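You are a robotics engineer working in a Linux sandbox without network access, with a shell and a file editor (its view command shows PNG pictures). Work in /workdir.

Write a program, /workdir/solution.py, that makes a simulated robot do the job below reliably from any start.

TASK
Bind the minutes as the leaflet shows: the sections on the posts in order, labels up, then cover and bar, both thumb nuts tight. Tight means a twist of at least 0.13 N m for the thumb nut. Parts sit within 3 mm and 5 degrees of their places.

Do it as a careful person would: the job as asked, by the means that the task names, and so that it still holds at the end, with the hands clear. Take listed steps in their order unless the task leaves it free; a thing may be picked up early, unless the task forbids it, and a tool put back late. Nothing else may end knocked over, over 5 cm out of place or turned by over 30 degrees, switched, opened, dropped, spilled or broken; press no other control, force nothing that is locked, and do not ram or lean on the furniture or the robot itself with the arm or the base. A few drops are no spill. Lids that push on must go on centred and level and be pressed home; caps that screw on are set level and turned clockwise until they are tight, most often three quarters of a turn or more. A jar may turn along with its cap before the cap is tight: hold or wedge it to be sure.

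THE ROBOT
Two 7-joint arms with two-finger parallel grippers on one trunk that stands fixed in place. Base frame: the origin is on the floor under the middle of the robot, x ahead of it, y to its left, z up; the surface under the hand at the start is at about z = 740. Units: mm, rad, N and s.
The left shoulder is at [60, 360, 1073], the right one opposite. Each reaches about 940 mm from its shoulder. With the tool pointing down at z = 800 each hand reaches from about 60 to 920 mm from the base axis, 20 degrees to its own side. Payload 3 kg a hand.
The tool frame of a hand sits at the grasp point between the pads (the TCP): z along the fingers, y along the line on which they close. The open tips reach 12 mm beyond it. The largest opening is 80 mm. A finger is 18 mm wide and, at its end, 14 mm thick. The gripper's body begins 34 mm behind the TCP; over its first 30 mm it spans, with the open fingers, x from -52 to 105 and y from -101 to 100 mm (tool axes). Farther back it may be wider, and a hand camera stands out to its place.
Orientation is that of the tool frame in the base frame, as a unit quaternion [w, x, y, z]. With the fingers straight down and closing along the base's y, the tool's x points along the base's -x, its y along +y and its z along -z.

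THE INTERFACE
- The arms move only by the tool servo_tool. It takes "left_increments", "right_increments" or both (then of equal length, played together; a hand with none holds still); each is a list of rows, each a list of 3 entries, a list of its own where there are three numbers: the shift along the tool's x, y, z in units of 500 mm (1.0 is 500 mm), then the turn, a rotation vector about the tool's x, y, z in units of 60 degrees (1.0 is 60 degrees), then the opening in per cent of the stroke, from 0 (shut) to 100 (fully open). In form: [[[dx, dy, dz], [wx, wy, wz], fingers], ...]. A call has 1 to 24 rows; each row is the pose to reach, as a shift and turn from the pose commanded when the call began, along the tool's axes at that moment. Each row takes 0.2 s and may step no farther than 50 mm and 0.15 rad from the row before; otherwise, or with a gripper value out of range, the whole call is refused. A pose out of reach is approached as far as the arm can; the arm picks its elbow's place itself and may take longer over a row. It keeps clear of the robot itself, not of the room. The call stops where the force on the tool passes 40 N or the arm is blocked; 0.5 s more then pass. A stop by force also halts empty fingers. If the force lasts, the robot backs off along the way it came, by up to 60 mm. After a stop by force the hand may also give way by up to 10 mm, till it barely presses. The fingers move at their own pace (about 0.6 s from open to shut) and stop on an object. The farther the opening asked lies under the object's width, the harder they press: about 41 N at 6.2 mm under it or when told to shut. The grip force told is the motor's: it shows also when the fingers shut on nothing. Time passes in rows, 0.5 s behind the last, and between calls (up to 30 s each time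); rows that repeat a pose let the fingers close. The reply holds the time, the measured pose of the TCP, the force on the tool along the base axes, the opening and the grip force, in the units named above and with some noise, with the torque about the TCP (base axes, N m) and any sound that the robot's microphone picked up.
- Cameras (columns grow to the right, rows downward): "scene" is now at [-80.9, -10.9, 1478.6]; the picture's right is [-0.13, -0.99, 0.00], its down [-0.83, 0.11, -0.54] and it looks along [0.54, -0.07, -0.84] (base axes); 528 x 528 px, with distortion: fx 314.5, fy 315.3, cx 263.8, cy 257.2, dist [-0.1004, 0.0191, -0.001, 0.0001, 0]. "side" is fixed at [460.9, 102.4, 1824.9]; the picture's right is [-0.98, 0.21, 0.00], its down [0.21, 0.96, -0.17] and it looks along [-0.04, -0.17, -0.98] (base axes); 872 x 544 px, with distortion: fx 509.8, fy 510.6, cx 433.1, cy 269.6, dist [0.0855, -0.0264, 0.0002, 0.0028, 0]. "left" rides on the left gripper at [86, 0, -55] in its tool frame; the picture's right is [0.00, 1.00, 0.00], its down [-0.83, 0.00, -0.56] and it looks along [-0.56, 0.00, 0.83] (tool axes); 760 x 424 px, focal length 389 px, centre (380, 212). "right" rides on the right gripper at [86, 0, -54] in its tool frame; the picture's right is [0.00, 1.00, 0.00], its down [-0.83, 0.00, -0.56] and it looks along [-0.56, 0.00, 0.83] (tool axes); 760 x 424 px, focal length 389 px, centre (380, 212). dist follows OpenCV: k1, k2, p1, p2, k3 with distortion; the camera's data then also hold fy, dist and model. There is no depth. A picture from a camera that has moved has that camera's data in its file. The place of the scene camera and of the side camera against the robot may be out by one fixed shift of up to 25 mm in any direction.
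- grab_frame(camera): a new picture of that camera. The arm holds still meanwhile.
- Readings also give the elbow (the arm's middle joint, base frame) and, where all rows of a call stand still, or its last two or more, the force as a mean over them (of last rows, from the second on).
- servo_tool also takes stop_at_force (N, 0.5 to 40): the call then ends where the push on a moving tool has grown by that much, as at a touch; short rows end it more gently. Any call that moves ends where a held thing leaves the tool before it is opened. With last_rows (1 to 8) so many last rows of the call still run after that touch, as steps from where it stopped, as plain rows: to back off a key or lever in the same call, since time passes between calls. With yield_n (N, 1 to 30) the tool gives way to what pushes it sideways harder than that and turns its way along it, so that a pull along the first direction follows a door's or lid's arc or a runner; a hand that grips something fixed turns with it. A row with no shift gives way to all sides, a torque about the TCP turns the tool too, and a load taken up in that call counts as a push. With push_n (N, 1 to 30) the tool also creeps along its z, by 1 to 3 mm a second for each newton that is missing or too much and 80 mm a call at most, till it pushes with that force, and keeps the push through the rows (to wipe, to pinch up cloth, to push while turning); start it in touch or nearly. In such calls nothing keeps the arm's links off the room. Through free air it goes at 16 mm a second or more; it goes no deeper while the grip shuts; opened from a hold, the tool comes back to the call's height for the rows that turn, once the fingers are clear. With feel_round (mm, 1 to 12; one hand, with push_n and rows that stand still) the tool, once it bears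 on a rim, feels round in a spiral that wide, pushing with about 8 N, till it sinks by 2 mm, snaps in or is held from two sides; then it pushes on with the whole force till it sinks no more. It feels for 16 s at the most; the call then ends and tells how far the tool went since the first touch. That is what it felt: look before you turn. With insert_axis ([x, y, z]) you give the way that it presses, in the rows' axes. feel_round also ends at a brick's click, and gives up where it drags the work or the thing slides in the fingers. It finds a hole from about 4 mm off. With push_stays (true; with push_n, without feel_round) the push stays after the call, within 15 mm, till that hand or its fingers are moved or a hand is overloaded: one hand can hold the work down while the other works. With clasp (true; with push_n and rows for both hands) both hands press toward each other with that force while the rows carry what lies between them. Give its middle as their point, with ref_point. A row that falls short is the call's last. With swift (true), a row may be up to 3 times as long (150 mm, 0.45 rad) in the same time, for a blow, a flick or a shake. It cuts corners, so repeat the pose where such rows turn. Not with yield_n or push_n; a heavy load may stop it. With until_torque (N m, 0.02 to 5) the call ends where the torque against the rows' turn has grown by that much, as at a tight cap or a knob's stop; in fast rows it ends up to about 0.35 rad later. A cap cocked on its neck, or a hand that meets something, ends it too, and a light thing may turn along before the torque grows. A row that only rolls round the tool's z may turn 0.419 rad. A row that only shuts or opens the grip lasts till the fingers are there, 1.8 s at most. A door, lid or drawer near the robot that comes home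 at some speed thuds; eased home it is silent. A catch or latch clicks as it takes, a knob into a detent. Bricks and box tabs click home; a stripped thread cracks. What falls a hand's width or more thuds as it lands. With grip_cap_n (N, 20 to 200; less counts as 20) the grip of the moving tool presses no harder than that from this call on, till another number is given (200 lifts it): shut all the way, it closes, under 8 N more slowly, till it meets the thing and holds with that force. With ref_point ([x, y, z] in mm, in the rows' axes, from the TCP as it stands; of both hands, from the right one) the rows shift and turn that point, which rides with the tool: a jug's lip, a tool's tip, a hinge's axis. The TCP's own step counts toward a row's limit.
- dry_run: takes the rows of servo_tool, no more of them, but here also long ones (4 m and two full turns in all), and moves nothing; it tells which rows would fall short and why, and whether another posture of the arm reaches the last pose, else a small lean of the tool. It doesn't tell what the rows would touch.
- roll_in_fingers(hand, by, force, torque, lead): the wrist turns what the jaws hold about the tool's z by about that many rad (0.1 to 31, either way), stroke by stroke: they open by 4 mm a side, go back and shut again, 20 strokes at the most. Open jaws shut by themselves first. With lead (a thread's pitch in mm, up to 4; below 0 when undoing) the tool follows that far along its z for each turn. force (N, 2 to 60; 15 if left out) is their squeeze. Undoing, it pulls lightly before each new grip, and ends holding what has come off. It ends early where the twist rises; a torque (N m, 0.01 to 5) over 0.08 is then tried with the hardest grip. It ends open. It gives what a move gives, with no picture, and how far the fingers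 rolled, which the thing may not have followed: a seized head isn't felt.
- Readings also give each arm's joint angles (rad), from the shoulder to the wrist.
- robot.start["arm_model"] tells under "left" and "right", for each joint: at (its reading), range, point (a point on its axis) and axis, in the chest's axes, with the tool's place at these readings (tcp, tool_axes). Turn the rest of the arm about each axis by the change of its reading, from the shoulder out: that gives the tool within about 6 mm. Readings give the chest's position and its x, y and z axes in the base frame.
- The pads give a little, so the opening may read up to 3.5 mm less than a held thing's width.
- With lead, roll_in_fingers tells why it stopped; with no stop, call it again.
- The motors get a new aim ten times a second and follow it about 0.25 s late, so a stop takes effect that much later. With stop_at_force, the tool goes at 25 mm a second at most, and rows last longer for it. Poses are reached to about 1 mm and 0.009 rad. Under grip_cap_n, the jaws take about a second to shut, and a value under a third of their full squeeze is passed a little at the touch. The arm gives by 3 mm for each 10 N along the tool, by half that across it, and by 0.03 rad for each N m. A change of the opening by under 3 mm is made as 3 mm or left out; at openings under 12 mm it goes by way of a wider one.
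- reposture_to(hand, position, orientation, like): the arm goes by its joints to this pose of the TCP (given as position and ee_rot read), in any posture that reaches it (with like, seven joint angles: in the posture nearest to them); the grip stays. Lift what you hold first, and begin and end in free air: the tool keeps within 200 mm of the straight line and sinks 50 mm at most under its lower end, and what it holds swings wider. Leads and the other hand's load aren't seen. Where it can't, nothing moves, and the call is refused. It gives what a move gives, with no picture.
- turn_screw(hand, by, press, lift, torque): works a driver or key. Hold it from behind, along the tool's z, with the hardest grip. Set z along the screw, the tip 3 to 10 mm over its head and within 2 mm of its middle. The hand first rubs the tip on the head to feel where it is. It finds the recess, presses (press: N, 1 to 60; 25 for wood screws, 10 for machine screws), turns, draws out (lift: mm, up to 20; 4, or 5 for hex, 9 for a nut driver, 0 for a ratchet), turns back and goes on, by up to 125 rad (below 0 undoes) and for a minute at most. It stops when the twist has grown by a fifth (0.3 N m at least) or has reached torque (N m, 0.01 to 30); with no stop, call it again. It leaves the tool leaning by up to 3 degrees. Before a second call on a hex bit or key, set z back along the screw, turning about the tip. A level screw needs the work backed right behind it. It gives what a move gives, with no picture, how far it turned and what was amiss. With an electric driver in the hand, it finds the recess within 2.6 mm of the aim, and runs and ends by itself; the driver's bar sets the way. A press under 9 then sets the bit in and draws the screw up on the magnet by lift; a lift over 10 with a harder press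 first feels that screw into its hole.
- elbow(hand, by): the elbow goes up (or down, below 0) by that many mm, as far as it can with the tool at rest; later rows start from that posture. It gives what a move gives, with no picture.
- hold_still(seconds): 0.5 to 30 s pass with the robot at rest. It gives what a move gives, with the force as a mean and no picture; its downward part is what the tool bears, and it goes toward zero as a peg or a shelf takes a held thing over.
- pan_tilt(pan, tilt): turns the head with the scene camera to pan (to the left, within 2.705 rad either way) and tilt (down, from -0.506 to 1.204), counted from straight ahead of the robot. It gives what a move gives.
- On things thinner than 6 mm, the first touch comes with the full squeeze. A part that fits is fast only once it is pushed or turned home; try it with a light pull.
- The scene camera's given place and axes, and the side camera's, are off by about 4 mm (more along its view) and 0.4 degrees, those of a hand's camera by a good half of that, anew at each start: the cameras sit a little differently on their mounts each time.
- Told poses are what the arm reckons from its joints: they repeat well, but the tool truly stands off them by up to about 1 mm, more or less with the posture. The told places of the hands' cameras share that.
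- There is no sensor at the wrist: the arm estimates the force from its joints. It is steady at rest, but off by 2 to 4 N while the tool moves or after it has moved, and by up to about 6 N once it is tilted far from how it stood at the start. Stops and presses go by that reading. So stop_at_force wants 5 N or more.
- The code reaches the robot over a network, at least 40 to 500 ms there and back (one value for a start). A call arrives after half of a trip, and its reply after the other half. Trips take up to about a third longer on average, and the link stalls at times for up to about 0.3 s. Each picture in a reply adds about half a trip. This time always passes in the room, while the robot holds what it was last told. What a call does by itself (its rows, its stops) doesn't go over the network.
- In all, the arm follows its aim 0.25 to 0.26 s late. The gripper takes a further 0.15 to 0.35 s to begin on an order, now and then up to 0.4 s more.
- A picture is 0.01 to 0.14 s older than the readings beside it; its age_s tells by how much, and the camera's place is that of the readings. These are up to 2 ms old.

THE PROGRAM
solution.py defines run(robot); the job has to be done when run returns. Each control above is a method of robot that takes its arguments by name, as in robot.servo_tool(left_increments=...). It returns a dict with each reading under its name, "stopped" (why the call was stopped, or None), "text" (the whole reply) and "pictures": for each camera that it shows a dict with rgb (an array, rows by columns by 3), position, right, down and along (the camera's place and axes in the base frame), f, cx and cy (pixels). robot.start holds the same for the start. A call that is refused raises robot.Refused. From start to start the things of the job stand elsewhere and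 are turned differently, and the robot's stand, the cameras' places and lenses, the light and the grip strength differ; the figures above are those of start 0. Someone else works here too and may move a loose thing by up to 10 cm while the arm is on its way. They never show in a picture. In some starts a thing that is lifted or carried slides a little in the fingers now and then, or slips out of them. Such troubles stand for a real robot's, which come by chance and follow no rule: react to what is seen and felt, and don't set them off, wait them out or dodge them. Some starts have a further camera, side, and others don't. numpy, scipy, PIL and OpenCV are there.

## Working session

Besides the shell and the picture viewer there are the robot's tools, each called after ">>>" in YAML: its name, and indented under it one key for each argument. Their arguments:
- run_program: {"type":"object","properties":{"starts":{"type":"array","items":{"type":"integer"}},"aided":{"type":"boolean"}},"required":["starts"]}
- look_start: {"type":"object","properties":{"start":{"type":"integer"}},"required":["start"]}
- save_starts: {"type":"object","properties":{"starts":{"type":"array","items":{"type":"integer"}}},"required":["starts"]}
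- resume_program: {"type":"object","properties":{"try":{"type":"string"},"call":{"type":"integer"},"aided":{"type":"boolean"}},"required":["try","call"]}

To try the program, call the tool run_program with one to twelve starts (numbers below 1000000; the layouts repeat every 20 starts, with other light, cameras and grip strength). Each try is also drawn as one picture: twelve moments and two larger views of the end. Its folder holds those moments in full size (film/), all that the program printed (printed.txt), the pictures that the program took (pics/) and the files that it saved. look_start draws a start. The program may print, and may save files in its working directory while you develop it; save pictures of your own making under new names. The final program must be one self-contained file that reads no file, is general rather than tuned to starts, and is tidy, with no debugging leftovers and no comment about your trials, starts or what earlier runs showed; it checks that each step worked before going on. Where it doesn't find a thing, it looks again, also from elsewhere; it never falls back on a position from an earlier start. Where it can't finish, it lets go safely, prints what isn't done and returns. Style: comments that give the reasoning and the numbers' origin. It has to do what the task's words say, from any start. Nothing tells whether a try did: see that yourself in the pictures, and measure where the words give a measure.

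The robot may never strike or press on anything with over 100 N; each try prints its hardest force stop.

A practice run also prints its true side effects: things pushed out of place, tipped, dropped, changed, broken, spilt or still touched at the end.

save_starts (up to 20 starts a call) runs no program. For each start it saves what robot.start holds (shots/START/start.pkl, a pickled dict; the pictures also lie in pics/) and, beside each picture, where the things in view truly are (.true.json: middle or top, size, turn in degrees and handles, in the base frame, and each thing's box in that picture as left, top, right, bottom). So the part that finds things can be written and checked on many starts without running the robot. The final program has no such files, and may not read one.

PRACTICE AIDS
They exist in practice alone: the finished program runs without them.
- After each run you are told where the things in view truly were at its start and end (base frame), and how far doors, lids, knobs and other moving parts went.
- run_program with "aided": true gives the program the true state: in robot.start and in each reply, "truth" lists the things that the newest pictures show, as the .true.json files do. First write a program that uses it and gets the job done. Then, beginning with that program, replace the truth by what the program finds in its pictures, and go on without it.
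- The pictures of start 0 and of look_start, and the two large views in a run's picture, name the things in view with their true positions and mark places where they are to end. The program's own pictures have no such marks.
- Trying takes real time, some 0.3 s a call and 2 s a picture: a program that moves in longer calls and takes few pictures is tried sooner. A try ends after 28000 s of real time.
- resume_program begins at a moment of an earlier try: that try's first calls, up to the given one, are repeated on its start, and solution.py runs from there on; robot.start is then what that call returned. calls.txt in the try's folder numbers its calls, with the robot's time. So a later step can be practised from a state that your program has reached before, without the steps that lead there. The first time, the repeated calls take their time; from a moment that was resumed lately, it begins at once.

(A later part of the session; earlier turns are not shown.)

```bash
cd /workdir && cat src/c_find.py
```

```text
# ---------------------------------------------------------------- finding the parts

def patches(view, mask, z):
    """The mask's patches laid on the level plane z, each as (frame, length, width, filled share)."""
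    mask = cv2.morphologyEx(mask.astype(np.uint8), cv2.MORPH_OPEN, np.ones((3, 3), np.uint8))
    for contour in cv2.findContours(mask, cv2.RETR_EXTERNAL, cv2.CHAIN_APPROX_NONE)[0]:
        if len(contour) < 20 or view.ray(contour[:, 0])[:, 2].max() > -0.2:
            continue
        points = view.on_plane(contour[:, 0], z * Z)[:, :2].astype(np.float32)
        middle, (a, b), yaw = cv2.minAreaRect(points)
        yaw = (yaw + (0 if a >= b else 90) + 90) % 180 - 90
        yield Frame([*middle, z], yaw), max(a, b), min(a, b), cv2.contourArea(points) / max(a * b, 1)


# The direction of each colour in the plane of tint(), in degrees; they lie 26 or more apart.
HUES = {"red": -15, "orange": -58, "yellow": -84, "green": -128, "blue": 151, "purple": 48, "navy": 100}


def hue_gaps(red, blue):
    """Degrees between a tint and each of HUES, along the last axis."""
    hue = np.degrees(np.arctan2(blue, red))[..., None]
    return np.abs((hue - np.array(list(HUES.values())) + 180) % 360 - 180)


def coloured(red, blue, colour, level):
    """Where tints are of one of HUES, and stronger than `level`."""
    nearest = np.argmin(hue_gaps(red, blue), -1)
    return (nearest == list(HUES).index(colour)) & (np.hypot(red, blue) > level)


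def sheet_masks(view, colour):
    """Masks of a sheet's colour, at several levels since light and cameras differ. Navy is too
    weak a colour for a steady hue; the blue section has far less red in it."""
    if colour == "navy":
        return ((view.blue > level) & (view.red > -0.5) for level in (0.12, 0.05, 0.2, -0.02))
    return (coloured(view.red, view.blue, colour, level) for level in (0.5, 0.35, 0.65, 0.25))


def find_spine(view, colour, z):
    """The middle of the left long edge of a sheet that lies level, as a frame. A section is 6 mm
    shorter than the cover, and its tab makes it 9 mm wider."""
    for mask in sheet_masks(view, colour):
        for frame, length, width, filled in patches(view, mask, z):
            if abs(length - PLATE[0]) < 14 and abs(width - PLATE[1]) < 14 and filled > 0.8:
                return Frame(frame.at(0, width / 2), frame.yaw)
    return None


def lies_flat(view, top, colour):
    """Whether a sheet lies on the posts with its label up. `top` is the frame between the posts
    where its upper face should be; a sheet that hangs 4 mm higher seems to end short of the spine."""
    def colours(xs, ys):
        return view.sample(top.points([[[x, y, 0] for x in xs] for y in ys]), cv2.blur(view.smooth, (7, 1)))
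    face = colours(range(-100, 101, 5), range(-132, -19, 4))
    own = np.nanmedian(tint(face), (0, 1))
    label = np.mean(face.min(-1) > 1.5 * np.nanmedian(face.min(-1)))        # a fifth of the face
    # Glare changes the colour along the spine, so each place there is compared with its neighbour.
    inner, outer = colours((-80, -70, -60, -20, 0, 20, 60, 70, 80), (3.0, 9.5)) + 4.0
    at_spine = np.mean(np.abs(np.log(outer / inner)).max(1) < 0.15)
    print("flat", own, round(label, 2), round(at_spine, 2))  # DBG
    return hue_gaps(*own)[list(HUES).index(colour)] < 35 and label > 0.06 and at_spine > 0.7


def metal_masks(view):
    """Masks of what is grey like the bar: lighter than the board and less yellow than the rests."""
    grey = (np.abs(view.red) < 0.25) & (view.blue > -0.25) & (view.blue < 0.12)
    levels = np.median(view.light) * np.array([1.3, 1.15, 1.5, 1.0, 1.8, 2.3])
    return ((grey & (view.light > level)).astype(np.uint8) for level in levels)


def shows_strip(view, mask, frame):
    """Whether the mask covers a bar at this frame and ends at a long side; a label may touch the other."""
    grid = frame.points([[[x, y, 0] for x in range(-76, 77, 4)] for y in (-7, 7, -14, 14)])
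    shares = np.mean(view.sample(grid, mask) > 0.5, 1)
    return shares[:2].mean() > 0.8 and shares[2:].min() < 0.4


def find_bars(view, z):
    """What may be the bar, laid on the level plane z: two small holes in a grey strip, a post gap apart."""
    for mask in metal_masks(view):
        contours, tree = cv2.findContours(mask, cv2.RETR_CCOMP, cv2.CHAIN_APPROX_NONE)
        inner = [c[:, 0] for k, c in enumerate(contours) if tree[0, k, 3] >= 0 and 8 < len(c) < 40]
        holes = [view.on_plane(c.mean(0), z * Z) for c in inner]
        for a, b in combinations(sorted(holes, key=lambda hole: hole[0]), 2):
            if abs(np.linalg.norm(b - a) - POST_GAP) < 6:
                frame = between(a, b)
                if shows_strip(view, mask, frame):
                    yield frame


def find_hole(view, centre, reach_mm, radius=HOLE_R, axes=np.eye(3)):
    """The pixel of a round hole's middle, sought round the guess `centre`, and the fit's score."""
    pixels, normals = outline(view, circle(centre, radius, axes), 36)
    shift, score = fit_outline(view.smooth, pixels, normals, view.pixels_for(reach_mm, centre))
    return view.project(centre) + shift, score


def find_tip(view, top, reach_mm, stripes=None):
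    """The same for the top of a post, by the silhouette of its bright, threaded end. Edges behind
    it that run in the direction `stripes`, such as a label's, are taken out of the picture first."""
    body = np.vstack([circle(top, POST_TOP_R), circle(top - POST_CHAMFER * Z, POST_R),
                      circle(top - 8 * Z, POST_R)])
    pixels, normals = outline(view, body)
    aim, image = view.project(top), view.smooth
    keep = normals @ unit(view.project(top - Z) - aim) < 0.35
    if stripes is not None:
        step, size = view.project(top + stripes) - aim, image.shape[1::-1]
        beside = [cv2.warpAffine(image, np.column_stack([np.eye(2), mm * step]), size)
                  for mm in (-13, -7, 7, 13)]
        image = image - np.median(beside + [image], 0)
    shift, score = fit_outline(image, pixels[keep], normals[keep], view.pixels_for(reach_mm, top))
    return aim + shift, score


def fit_nut(view, top, reach_mm):
    """The middle of a nut's top face near the guess `top`, and the fit's score. It is 0 unless
    there is a yellowish disc with a dark hole."""
    for reach in (reach_mm, 1.5):
        pixels, normals = outline(view, np.vstack([circle(top, NUT_R), circle(top - NUT_H * Z, NUT_R)]))
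        aim = view.project(top)
        keep = normals @ (view.project(top - Z) - aim) <= 0.02
        hole = outline(view, circle(top, NUT_HOLE_R), 24)
        shift, score = fit_outline(view.smooth, np.vstack([pixels[keep], hole[0]]),
                                   np.vstack([normals[keep], hole[1]]), view.pixels_for(reach, top))
        top = view.on_plane(aim + shift, top)
    face = view.sample(circle(top, 0.6 * NUT_R)[None], view.smooth)[0]
    middle = view.sample(circle(top, 0.7)[None], view.smooth)[0]
    is_nut = np.mean(tint(face)[:, 1] < -0.3) > 0.9 and middle.mean() < 0.8 * face.mean()
    return top, score * is_nut


def brass_spots(view, z):
    """The middles of brass-coloured patches of about a nut's size, laid on the level plane z."""
    brass = (view.blue < -0.55) & (view.red > 0.0) & (view.red < 0.5)
    return [frame.origin for frame, length, width, _ in patches(view, brass, z)
            if 11 < width < 36 and 20 < length < 56]


def find_nuts(view, z):
    """The tops of the nuts that lie flat, laid on the level plane z."""
    return [top for top, score in (fit_nut(view, spot, 10.0) for spot in brass_spots(view, z)) if score > 0.2]


def brass_near(view, point):
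    """The mask of the brass thing at a point, with its greenish flanks and its nearly white glare."""
    mask = (view.red > -0.2) & (view.blue < np.where(view.smooth[..., 1] > 245, -0.1, -0.5))
    labels, _ = ndimage.label(ndimage.binary_opening(ndimage.binary_fill_holes(mask), iterations=2))
    near = np.linalg.norm(view.pixels() - view.project(point), axis=-1) < view.pixels_for(15, point)
    return labels == 1 + np.argmax(np.bincount(labels[near], minlength=2)[1:])


def fit_tumbled_nut(views, guess, grounds):
    """Tries each way that a nut can lie against its silhouettes, from straight above and from aslant.
    Returns the overlap, the ground's height, the middle of the knurled disc and the way to the collar."""
    def drawn(view, middle, collar):
        mask = np.zeros(view.light.shape, np.uint8)
        axes = Rotation.align_vectors([collar], [Z])[0].as_matrix()
        for radius, end in ((NUT_R, -KNURL_H / 2), (COLLAR_R, NUT_H - KNURL_H / 2)):
            rims = np.vstack([circle(middle + h * collar, radius, axes) for h in (KNURL_H / 2, end)])
            eighths = np.round(8 * view.project(rims)).astype(np.int32)
            cv2.fillConvexPoly(mask, cv2.convexHull(eighths), 1, shift=3)
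        return mask > 0

    def centre(mask):
        moments = cv2.moments(mask.astype(np.uint8))
        return np.array([moments["m10"], moments["m01"]]) / max(moments["m00"], 1)
    above, masks, fits = views[0], [brass_near(view, guess) for view in views], []
    ways = [(-Z, NUT_H - KNURL_H / 2), (Z, KNURL_H / 2)]                # upright, upside down
    ways += [(rot(Z, yaw) @ X, NUT_R) for yaw in range(0, 360, 8)]      # on its side
    for ground, (collar, height) in product(grounds, ways):
        middle = above.on_plane(centre(masks[0]), (ground + height) * Z)
        middle = above.on_plane(2 * centre(masks[0]) - centre(drawn(above, middle, collar)), middle)
        pairs = [(mask, drawn(view, middle, collar)) for view, mask in zip(views, masks)]
        overlap = np.mean([np.sum(a & b) / max(np.sum(a | b), 1) for a, b in pairs])
        fits.append((overlap, ground, middle, collar))
    print("ways", [(round(f[0], 3), round(f[1]), f[3].round(1).tolist()) for f in sorted(fits, key=lambda fit: -fit[0])[:2]], round(max(f[0] for f in fits if f[3][2] == 1), 3))  # DBG
    return max(fits, key=lambda fit: fit[0])


def triangulate(views, pixels):
    """The point nearest to the rays through one pixel of each view."""
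    across = [np.eye(3) - np.outer(d, d) for d in (unit(v.ray(at)) for v, at in zip(views, pixels))]
    return np.linalg.solve(sum(across), sum(a @ v.position for a, v in zip(across, views)))


def sheet_mask(view, colour, foot):
    """Where a picture shows a sheet's colour, and its part that is clear of the leaflet behind `foot`."""
    clear = foot.local(view.on_plane(view.pixels(), foot.origin))[..., 0] < 30
    mask = next(sheet_masks(view, colour)) & clear
    if colour != "navy" and mask.any():             # the wooden rack is a pale orange, the board a pale green
        level = max(0.6 * np.percentile(np.hypot(view.red, view.blue)[mask], 90), 0.3)
        mask = coloured(view.red, view.blue, colour, level) & clear
    return cv2.morphologyEx(mask.astype(np.uint8), cv2.MORPH_OPEN, np.ones((3, 3), np.uint8)), clear


def sheet_rim(view, colour, foot):
    """Pixels round the largest patch of a sheet's colour, but not where the leaflet cuts it off."""
    mask, clear = sheet_mask(view, colour, foot)
    contours = cv2.findContours(mask, cv2.RETR_EXTERNAL, cv2.CHAIN_APPROX_NONE)[0]
    rim = max(contours, key=cv2.contourArea, default=np.zeros((0, 1, 2), int))[::4, 0]
    return rim[ndimage.binary_erosion(clear, iterations=3)[rim[:, 1], rim[:, 0]]]


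class Silhouettes:
    """A loose sheet's masks in several views, as rays. The rack's plates and the sheets that stand
    at the ys `others` hide part of it."""

    def __init__(self, views, masks, rack, others):
        eyes, rays, seen = [], [], []
        for view, (mask, clear) in zip(views, masks):
            pixels = view.pixels()[::5, ::5][clear[::5, ::5]]
            # The open fingers fill the picture from row 300 down, 130 to 290 px from its middle.
            pixels = pixels[(pixels[:, 1] < 300) | (np.abs(np.abs(pixels[:, 0] - view.c[0]) - 210) > 80)]
            eyes += [view.position] * len(pixels)
            rays.append(view.ray(pixels))
            seen.append(mask[pixels[:, 1], pixels[:, 0]] > 0)
        self.rack, self.eyes, self.rays, self.seen = rack, np.array(eyes), np.vstack(rays), np.concatenate(seen)
        self.plates = [side - k * SLOT_PITCH for k in range(SECTIONS + 1) for side in (-RACK_FACE, RACK_FACE)]
        walls = [(y, RACK_PLATE) for y in self.plates]
        walls += [(y + side * SECTION_T / 2, SECTION) for y in others for side in (-1, 1)]
        self.free = np.min([self.depth(rack.at(0, y, size[1] / 2), rack.R @ rot(X, 90), size)
                            for y, size in walls], 0)

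    def depth(self, middle, axes, size):
        """How far along each ray it meets a rectangle; endless if it misses."""
        start, way = (self.eyes - middle) @ axes, self.rays @ axes
        t = -start[:, 2] / np.where(way[:, 2] == 0, 1e-9, way[:, 2])
        x, y = (np.abs(start[:, k] + t * way[:, k]) for k in (0, 1))
        return np.where((t > 0) & (x < size[0] / 2) & (y < size[1] / 2), t, np.inf)

    def overlap(self, middle, axes):
        drawn = self.depth(middle, axes, SECTION) < self.free
        return np.sum(drawn & self.seen) / max(np.sum(drawn | self.seen), 300)

    def fit_standing(self):
        """The middle and the axes of the best sheet that stands in a slot, between two or on a plate."""
        def pose(x, top, z, lean, yaw):
            axes = self.rack.R @ rot(Z, yaw) @ rot(X, 90 - np.clip(lean, -40, 40))
            return self.rack.at(x, top, z) - SECTION_HEIGHT / 2 * axes[:, 1], axes

        def miss(q):
            return -self.overlap(*pose(*q))
        feet = [(y, 0) for y in SLOT_PITCH / 2 * np.arange(-2 * SECTIONS - 1, 2)]
        feet += [(y, RACK_PLATE[1]) for y in self.plates]
        starts = [np.r_[[0, y, z] + SECTION_HEIGHT * rot(X, -lean) @ Z, lean, 0]
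                  for (y, z), lean in product(feet, range(-35, 36, 5))]
        simplex = np.vstack([np.zeros(5), np.diag([25, 6, 6, 5, 3])])
        fits = [minimize(miss, q, method="Nelder-Mead", options=dict(initial_simplex=q + simplex, xatol=0.5))
                for q in sorted(starts, key=miss)[:4]]
        return pose(*min(fits, key=lambda fit: fit.fun).x)


def fit_sheet(views, rims, size):
    """Lays a rectangle in space on a sheet's rims in several views. Returns its middle, its axes
    (z up), and the share of the rims that fits. Rim inside it counts less: that may be hidden."""
    corners = np.array([[-1, -1, 0], [1, -1, 0], [1, 1, 0], [-1, 1, 0]]) * [*size, 0] / 2

    def miss(q):
        points, beyond = q[:3] + Rotation.from_euler("xyz", q[3:]).apply(corners), []
        for view, rim in zip(views, rims):
            at = view.project(points)
            normals = np.array([unit(side[::-1] * [1, -1]) for side in np.roll(at, -1, 0) - at])
            normals *= np.sign(np.sum(normals * (at - at.mean(0))))
            beyond.append((rim @ normals.T - np.sum(at * normals, 1)).max(1) + 0.5)
        beyond = np.concatenate(beyond)
        return np.where(beyond > 0, beyond, beyond / 2)

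    def solve(q):
        for loss, scale in (("soft_l1", 3.0), ("cauchy", 1.0)):
            fit = least_squares(miss, q, loss=loss, f_scale=scale, x_scale=[1] * 3 + [0.01] * 3, max_nfev=60)
            q = fit.x
        return fit
    start = triangulate(views, [rim.mean(0) for rim in rims])
    fit = min((solve(np.r_[start, tilt, 0, 0]) for tilt in (0.0, -0.8, 0.8, 1.57)), key=lambda fit: fit.cost)
    axes = Rotation.from_euler("xyz", fit.x[3:]).as_matrix()
    x, z = axes[:, 0] * np.sign(axes[0, 0]), axes[:, 2] * np.sign(axes[2, 2])
    return fit.x[:3], np.column_stack([x, np.cross(z, x), z]), np.mean(np.abs(fit.fun) < 1.5)


def shows_label(view, middle, axes):
    """Whether the white label shows on a sheet's upper face; it lies 20 to 70 mm from the middle."""
    xs, ys = np.meshgrid(np.arange(25.0, 66.0, 4), np.arange(-30.0, 31.0, 4))
    one, other = (view.sample(middle + np.dstack([x, ys, 0 * x]) @ axes.T, view.smooth).min(-1)
                  for x in (xs, -xs))
    return np.median(one) > 1.5 * np.median(other)


def fit_pair(view, pixels, middle, axes):
    """Two holes or tips from their pixels. Their known gap gives the distance; they may be turned
    about the z of `axes`. Returns their middle and that turn in degrees."""
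    def miss(q):
        return (view.project(q[:3] + PAIR @ (axes @ rot(Z, q[3])).T) - pixels).ravel()
    q = least_squares(miss, np.r_[middle, 0.0]).x
    return q[:3], float(q[3])


def read_leaflet(view, foot):
    """The sections' colours in the leaflet's order, or None. `foot` is a frame on the line before
    which the leaflet stands. Each step draws the new sheet in full colour, the older ones pale."""
    pixels = view.pixels()
    behind = foot.local(view.on_plane(pixels, foot.at(0, 0, SECTION_HEIGHT + 15)))[..., 0] > -25
    strength, name = np.hypot(view.red, view.blue), np.argmin(hue_gaps(view.red, view.blue), -1)
    places = []
    for k in range(SECTIONS):
        mask = behind & (name == k) & (strength > 0.3)
        if mask.sum() < 200:
            return None
        mask = ndimage.binary_opening(mask & (strength > 0.7 * np.percentile(strength[mask], 90)))
        labels, count = ndimage.label(mask)
        largest = labels == 1 + np.argmax(np.bincount(labels.ravel(), minlength=2)[1:])
        if count == 0 or largest.sum() < 150:
            return None
        page = view.on_plane(pixels[largest].mean(0), foot.at(40), foot.R @ LEAFLET_NORMAL)
        places.append(foot.local(page)[1:] * [-1, 1])          # to the right and up, for a reader

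    def rows_at(turn):
        """The six steps fill two rows of three; the page may stand askew, so their slope is sought."""
        turned = np.array(places) @ rot(Z, turn)[:2, :2]
        by_height = np.argsort(-turned[:, 1]).reshape(2, 3)
        spread = np.ptp(turned[by_height, 1], axis=1).max()
        return spread, [k for row in by_height for k in row[np.argsort(turned[row, 0])]]
    spread, order = min(rows_at(turn) for turn in range(-25, 26))
    return [list(HUES)[k] for k in order] if spread < 20 else None


def edge_map(view, frame, reach_x, reach_y, navy=False):
    """How well the top edge of an upright sheet fits at each place of a level frame, from 0 to 1.
    A section shows its white pages there, the cover its navy. Returns ys, xs and the map."""
    length, width = (PLATE[0], PLATE_T) if navy else (SECTION_LENGTH, SECTION_T)
    half = int(length / 4)
    xs = 2.0 * np.arange(-half - reach_x // 2, half + reach_x // 2 + 1)
    ys = 0.5 * np.arange(-2 * reach_y - 20, 2 * reach_y + 21)
    grid = frame.points(np.dstack([*np.meshgrid(xs, ys), np.zeros((len(ys), len(xs)))]))
    level = view.sample(grid, 100 * view.blue if navy else view.smooth.min(-1))
    side = int(width + 3)
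    ridge = np.nan_to_num(np.minimum(level - np.roll(level, side, 0), level - np.roll(level, -side, 0)))
    ridge = np.maximum(ridge, 0) / (np.abs(ridge) + 12.0)
    fit = ndimage.uniform_filter(ndimage.uniform_filter1d(ridge, 3, 0), (int(2 * width) - 3, 2 * half + 1))
    return ys[20:-20], xs[half:-half], fit[20:-20, half:-half]


def find_edge(view, guess, reach_x, reach_y, navy=False):
    """The frame at the middle of one sheet's top edge, and the fit's score."""
    best = None
    for turn in (0.0, -1.0, 1.0):
        frame = Frame(guess.origin, guess.yaw + turn)
        ys, xs, fit = edge_map(view, frame, reach_x, reach_y, navy)
        i, j = np.unravel_index(np.argmax(fit), fit.shape)
        if best is None or fit[i, j] > best[1] + 0.02:
            best = Frame(frame.at(xs[j], ys[i]), frame.yaw), float(fit[i, j])
    return best


def find_edges(view, guess):
    """The top edges of all sections in the rack, the nearest to the binder first."""
    best = 0.0, []
    for turn in np.arange(-12.0, 12.1, 1.0):
        frame = Frame(guess.origin, guess.yaw + turn)
        ys, xs, fit = edge_map(view, frame, 100, 220)
        profile = fit.max(1)
        highest = ndimage.maximum_filter1d(profile, 81)         # within half a slot's pitch
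        peaks = np.flatnonzero((profile == highest) & (profile > 0.3))
        peaks = np.sort(peaks[np.argsort(-profile[peaks])[:SECTIONS]])[::-1]
        if profile[peaks].sum() > best[0]:
            edges = [Frame(frame.at(xs[np.argmax(fit[i])], ys[i]), frame.yaw) for i in peaks]
            best = profile[peaks].sum(), edges
    return best[1]


def face_and_tab(view, edge):
    """From the label's side: the tint of a section's face, and the x of its index tab's middle."""
    xs = np.arange(-100.0, 101.0, 2.0)
    face, above = (view.sample(edge.points([[[x, SECTION_T / 2, z] for x in xs] for z in zs]), view.smooth)
                   for zs in ((-6, -9, -12), (5, 6.5, 8)))
    colour = np.nanmedian(tint(face).reshape(-1, 2), 0)
    gap = np.nan_to_num(np.linalg.norm(tint(above) - colour, axis=-1).mean(0), nan=1.0)
    return colour, xs[np.argmin(ndimage.uniform_filter1d(gap, int(TAB_WIDTH / 2), mode="constant", cval=1.0))]
```

```bash
cd /workdir && cat src/d_job.py
```

```text
# ---------------------------------------------------------------- the job

HIGH = 1120.0           # a hand at this height clears the leaflet, the tallest thing here
CARRY = 326.0           # over the board: a hanging sheet's foot is then 15 mm over the other tabs
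CARRY_LOW = 200.0       # the same where only the rack's 40 mm plates are in its way
LOW = 90.0              # over the board: fingertips and a held nut clear the posts and their nuts
ROOM = 300.0            # from the posts to the rack, for the tilted hand and its wrist
NEAR = 235.0            # the same, so that a fallen sheet reaches from the rack on to the stack
HOOK_TILT = 35.0        # steeper, a hole's rim slides off the post's flat top
SHEET_GRIP = 9.0        # from a sheet's edge in to the TCP: the whole pad is on it
NUT_GRIP = 2.5          # from a nut's top up to the TCP; the fingertips stay 4 mm over the board
TIGHT = 0.13            # N m, as the task asks
FINGER, FINGER_TIP = (18.0, 14.0), 12.0     # a fingertip's width and thickness; its end beyond the TCP
YAWS = range(-165, 16, 15)                  # what the left wrist allows, with a margin
ACROSS = rot(Z, -90) @ DOWN                 # fingers down, closing along x, camera on the left
# The hand as boxes in the tool frame: fingertips (open by 40 mm), fingers, body, camera and wrist.
HAND = np.array([[[-9, -34, -34], [9, 34, 12]], [[-11, -47, -99], [11, 47, -10]],
                 [[-22, -101, -99], [22, 101, -34]], [[-52, -16, -99], [105, 16, -44]],
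                 [[-52, -101, -300], [105, 101, -80]]])


def room(points, p, R):
    """How far the hand at this pose stays from all the points; below 0 if it would meet one."""
    q = (points - p) @ R
    return min(np.maximum(low - q, q - high).max(1).min() for low, high in HAND)


def size_of(colour):
    return PLATE if colour == "navy" else SECTION


def thickness_of(colour):
    return PLATE_T if colour == "navy" else SECTION_T


class Bench:
    """What is known of the things on the board, and how it is found out."""

    def __init__(self, robot):
        self.robot = robot
        self.left, self.right = Arm(robot, "left"), Arm(robot, "right")
        self.floor = BOARD_Z        # height of the board's top
        self.tops = ["navy"]        # colour of the uppermost sheet on the posts; two while in doubt
        self.stack = PLATE_T        # height of the sheets on the posts, with the back
        self.posts = None           # frame between the two tips; its y points to the spine
        self.home = None            # where that frame was at first
        self.rack = None            # frame on the board, in the slot nearest to the binder
        self.slots = {}             # colour: (frame on the top edge, x of the tab), while in the rack
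        self.rests = None           # frame on the bar's top while it lay on its rests
        self.bar = None             # the same frame, as long as the bar is loose
        self.nuts = []              # tops of the loose nuts
        self.nut_on = [False, False]
        self.tumbled = False        # whether a nut has fallen, so that it may lie any way up

    def look_from(self, arm, eye, target, right, height, **options):
        """A picture tells its own place, so it does no harm if the arm falls a little short."""
        arm.travel(*camera_pose(np.array(eye, float), target, right), height, exact=False, **options)
        return arm.look()

    def park(self, arm):
        """Far enough out that the other hand is free over the whole board."""
        y = self.home.origin[1] if self.home else 0.0
        arm.travel(np.array([420.0, y + 400 if arm is self.left else y - 600, HIGH]), DOWN, HIGH, exact=False)

    def board(self, x, y, z=0.0):
        """A point over the board, counted from the posts' first place."""
        return self.home.at(x, y, z - POST_H)

    # ------------------------------------------------------------ the binder

    def find_binder(self):
        """Finds the binder from high above, by the sheet on top. The first search begins in the
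        middle of the table's part that both arms reach."""
        self.park(self.right)
        near = np.array([480.0, 80.0]) if self.posts is None else self.posts.at(0, -60)[:2]
        for x, y in near + [(0, 0), (0, -140), (120, -20), (-100, -20), (0, 140)]:
            view = self.look_from(self.left, [x - 100, y, self.floor + 480], [x, y, self.floor], Y, HIGH)
            for colour in self.tops:
                spine = find_spine(view, colour, self.floor + self.stack)
                if spine is not None:
                    self.posts = Frame(spine.at(0, -POST_TO_SPINE, POST_H - self.stack), spine.yaw)
                    return
        raise Trouble("the binder is not in sight")

    def is_over_binder(self, point):
        x, y, _ = self.posts.local(point)
        return abs(x) < PLATE[0] / 2 and -HOLE_TO_EDGE < y < POST_TO_SPINE

    def watch_pose(self):
        """From here the left camera looks along the holes of a tilted sheet, clear of the right hand."""
        return camera_pose(self.posts.at(0, 118, 130), self.posts.at(0, -12, 0), self.posts.R @ X)

    def feel_tips(self, P):
        """Steep views leave the height in doubt by 2 mm, so two fingertips rest on the posts' tips."""
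        hand = self.left
        hand.asked = POST_GAP - FINGER[1]
        hand.travel(P.at(0, 0, FINGER_TIP + 8), P.R @ ACROSS, P.origin[2] + 45)
        hand.lift(-12, step=3.0, settle=2)
        height, touched = hand.p_now[2] - FINGER_TIP, hand.p_now[2] - hand.p[2] > 0.8
        hand.asked = 80.0
        hand.lift(40)
        return height if touched else None

    def calibrate(self):
        """The left camera sits some mm off its told place, and the posts want half a mm. Seen from
        four sides, the two tips tell both where they are and where the camera is."""
        P, views = self.posts, []
        for p, R in ((P.at(15, 0, 45), P.R @ DOWN), (P.at(0, -15, 45), P.R @ ACROSS),
                     (P.at(-15, 0, 45), P.R @ rot(Z, -150) @ DOWN), self.watch_pose()):
            self.left.travel(p, R, P.origin[2] + (45 if views else 150), exact=False, settle=3)
            views.append(self.left.look())

        def tips_at(q):
            for view in views:
                view.set_mount(q[:6])
            return Frame(q[6:9], q[9]).points(PAIR)

        def miss(q, height, doubt):
            tips = tips_at(q)
            seen = np.ravel([view.project(tips) - at for view, at in zip(views, pixels)])
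            # In units of what is to be expected: 0.5 px, and 2.5 mm and 0.004 rad for the mount.
            return np.r_[seen / 0.5, q[:3] / 2.5, q[3:6] / 0.004, (q[8] - height) / doubt]

        def solve(q, height, doubt):
            return least_squares(miss, q, x_scale="jac", loss="soft_l1", f_scale=2.0, args=(height, doubt))
        # The second round seeks the tips only where the first puts them; that mends a false find.
        q = np.r_[self.left.mount, P.origin, P.yaw]
        for reach in (8.0, 3.0):
            tips = tips_at(q)
            pixels = [[find_tip(view, top, reach)[0] for top in tips] for view in views]
            fit = solve(q, P.origin[2], 2.0)
            q = fit.x
            print("calibration", q.round(3), np.abs(fit.fun).max().round(1))  # DBG
        height = self.feel_tips(Frame(q[6:9], q[9])) if np.abs(fit.fun).max() < 5 else None
        if height is None:
            return False
        q = solve(q, height, 0.15).x
        print("calibration", q.round(3))  # DBG
        self.left.mount, self.posts, self.floor = q[:6], Frame(q[6:9], q[9]), height - POST_H
        return True

    def see_posts(self, view, reach):
        """Follows the posts as the loose binder shifts. The tips' gap has to give their known height."""
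        P = self.posts
        found = [find_tip(view, top, reach, P.R @ X) for top in P.points(PAIR)]
        pixels = np.array([pixel for pixel, _ in found])
        seen, turn = fit_pair(view, pixels, P.origin, P.R)
        print("posts", (seen - P.origin).round(1), round(turn, 2), [round(s, 2) for _, s in found])  # DBG
        if min(score for _, score in found) < 0.45 or abs(seen[2] - P.origin[2]) > 1.2 or abs(turn) > reach:
            return False
        self.posts = Frame(view.on_plane(pixels, P.origin).mean(0), P.yaw + turn)
        return True

    def measure_posts(self, reach=5.0):
        """Measures the posts, and returns that picture. If they are not found, it looks from
        elsewhere and more widely, and seeks the whole binder anew."""
        for attempt, (x, y) in enumerate(((0, 118), (0, 70), (0, 118), (30, 90), (-30, 118))):
            if attempt in (2, 4):
                self.find_binder()
            P = self.posts
            view = self.look_from(self.left, P.at(x, y, 130), P.at(x, y - 130), P.R @ X, P.origin[2] + 45,
                                  settle=3)
            if self.see_posts(view, 12.0 if attempt else reach):
                return view
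        raise Trouble("the posts are not in sight")

    # ------------------------------------------------------------ leaflet and rack

    def leaflet_foot(self):
        """The leaflet stands behind the board, whose far edge is 125 mm from the binder's middle."""
        return Frame(self.board(140, 0), self.home.yaw)

    def read_order(self):
        for x, y, z in ((-85, -50, 410), (-120, 20, 440), (-120, -120, 440), (-160, -50, 480)):
            view = self.look_from(self.left, self.board(x, y, z), self.board(295, y, 150), self.home.R @ Y,
                                  self.floor + 300)
            order = read_leaflet(view, self.leaflet_foot())
            if order:
                return order
        raise Trouble("the leaflet could not be read")

    def read_rack(self):
        """Which colour stands in which slot. The cover is in the slot that shows no white pages.
        The rack is part of the board; its middle is about 320 mm to the right of the posts."""
        guess = Frame(self.board(-15, -320, SECTION_HEIGHT), self.home.yaw)
        for x, y in ((-110, 200), (-60, 160), (-140, 240), (-25, 200), (-110, 100)):
            view = self.look_from(self.right, guess.at(x, y, 255), guess.at(5, y - 190), guess.R @ Y, HIGH)
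            edges = find_edges(view, guess)
            if len(edges) < SECTIONS:
                continue
            first = edges[0]
            local = first.local([edge.origin for edge in edges])
            index = np.round(-local[:, 1] / SLOT_PITCH).astype(int)
            if np.abs(local[:, 1] + index * SLOT_PITCH).max() > 8 or index[-1] > SECTIONS:
                continue
            middle = np.median(local[:, 0])
            edges = [Frame(first.at(middle, y), first.yaw) for y in local[:, 1]]
            colours, tabs = zip(*(face_and_tab(view, edge) for edge in edges))
            gaps = hue_gaps(*np.transpose(colours))[:, :SECTIONS]
            which, names = linear_sum_assignment(np.nan_to_num(gaps, nan=180.0) ** 2)
            print("rack", edges[0].origin, first.yaw, gaps[which, names].round(), np.array(tabs))  # DBG
            if gaps[which, names].max() < 40:
                self.slots = {list(HUES)[n]: (edges[k], tabs[k]) for k, n in zip(which, names)}
                free = min(set(range(SECTIONS + 1)) - set(index))
                self.slots["navy"] = Frame(first.at(middle, -free * SLOT_PITCH, 2), first.yaw), None
                self.rack = Frame(first.at(middle, 0, -SECTION_HEIGHT), first.yaw)
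                return
        raise Trouble("the sections in the rack could not be told apart")

    # ------------------------------------------------------------ bar and nuts

    def survey_left(self):
        """Views of the board's left part, where the bar and the nuts lie; each from a new place."""
        self.left.asked = 80.0
        for x, y, z in ((-15, 150, 430), (40, 220, 380), (40, 60, 380), (-60, 220, 400), (-60, -40, 430)):
            yield self.look_from(self.left, self.board(x - 70, y, z), self.board(x, y), self.home.R @ Y,
                                 self.floor + 200)

    def look_close(self, point, R):
        """A picture from 50 mm short of a grip. Parts and posts are all measured from this offset,
        so what is left of the camera's error is the same for both and drops out."""
        self.left.travel(point + R @ [-20, 0, -50], R, self.floor + LOW, settle=3)
        return self.left.look()

    def find_bar(self):
        """The bar is the strip with two dark holes; the board's edge can look like it, but has none.
        Once it has been moved, the holes' gap tells whether it lies on its rests, the cover or the board."""
        levels = self.floor + np.array([BAR_TOP, self.stack + BAR_T, BAR_T])
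        for view in self.survey_left():
            for z in levels[:2]:
                for strip in find_bars(view, z):
                    pixels, scores = zip(*(find_hole(view, hole, 4.0) for hole in strip.points(PAIR)))
                    print("strip", strip.origin, strip.yaw, np.round(scores, 2))  # DBG
                    if min(scores) > 0.55:
                        middle, _ = fit_pair(view, np.array(pixels), strip.origin, strip.R)
                        level = min(levels, key=lambda level: abs(level - middle[2])) if self.rests else z
                        print("level", middle[2] - self.floor)  # DBG
                        self.bar = Frame(view.on_plane(view.project(middle), level * Z), strip.yaw)
                        return
        raise Trouble("the bar is not in sight")

    def find_nuts(self):
        """Seeks the loose nuts. One that has fallen may lie on the binder, or on its side: from the
        second picture on, any brass spot counts that is not on the tabs, the rack or the leaflet."""
        self.nuts, z = [], self.floor + NUT_H
        for again, view in enumerate(self.survey_left()):
            spots = [spot for spot in brass_spots(view, z)
                     if again and self.leaflet_foot().local(spot)[0] < 0 and self.posts.local(spot)[1] > -125]
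            for top in find_nuts(view, z) + spots:
                raised = view.on_plane(view.project(top), top + self.stack * Z)
                top = raised if self.is_over_binder(raised) else top
                known = self.nuts + [tip for tip, on in zip(self.posts.points(PAIR), self.nut_on) if on]
                if all(np.linalg.norm((top - other)[:2]) > 1.5 * NUT_R for other in known):
                    self.nuts.append(top)
            if len(self.nuts) >= self.nut_on.count(False):
                return
        if not self.nuts:
            raise Trouble("no loose thumb nut is in sight")

    def see_nut(self, view, guess):
        """The top of the nut near `guess`, or None. Its size in the picture tells whether it lies
        lower, beside the board."""
        top = min(find_nuts(view, guess[2]) or [guess], key=lambda top: np.linalg.norm(top - guess))
        top, score = fit_nut(view, top, 6.0)
        lower, lower_score = fit_nut(view, view.on_plane(view.project(top), guess - BOARD_T * Z), 2.0)
        if lower_score > score + 0.03:
            top, score = lower, lower_score
        print("nut", top - guess, round(score, 2))  # DBG
        return top if score > 0.3 and np.linalg.norm(top - guess) < 20 else None

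    def obstacles(self, ground, nuts, bar=None):
        """Points on top of what stands higher than `ground`: the binder, its posts, the nuts, the
        bar's two rests, the bar and the leaning leaflet."""
        def grid(xs, ys, z):
            return list(product(*(np.arange(low, high + 1, 4.0) for low, high in (xs, ys)), [z]))
        points = [self.posts.points(grid((-108, 108), (-138, 14), self.stack - POST_H))]
        points += [circle(tip + 4 * Z, NUT_R) if on else circle(tip, POST_R)
                   for tip, on in zip(self.posts.points(PAIR), self.nut_on)]
        points += [circle(top, NUT_R) for top in nuts]
        points += [self.rests.points(grid((x - 6, x + 6), (-30, 30), -BAR_T)) for x in (-65, 65)]
        if bar is not None:
            points.append(bar.points(grid((-90, 90), (-10, 10), 0)))
        page = [[0.7 * (z + BOARD_T), y, z] for y in range(-400, 401, 20) for z in range(0, 260, 10)]
        points = np.vstack(points + [self.leaflet_foot().points(page)])
        return points[points[:, 2] > ground + 2]

    def roomiest(self, point, hold, ground, others, turns):
        """Each of `turns` is a yaw, a lean (camera up) and a cost in mm of room. Returns the lean and the
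        pose, within the left arm's reach, that leave the most room when `point` is at `hold` in the hand."""
        points, ranked = self.obstacles(ground, others, self.bar), []
        for yaw, lean, cost in turns:
            R = self.home.R @ rot(Z, yaw) @ DOWN @ rot(Y, lean)
            ranked.append((min(room(points, point - R @ hold, R), 12.0) - cost, lean, point - R @ hold, R))
        for _, lean, p, R in sorted(ranked, key=lambda entry: -entry[0])[:25]:
            if self.left.reaches(p, R):
                return lean, p, R
        raise Trouble("a thumb nut is out of reach")
```

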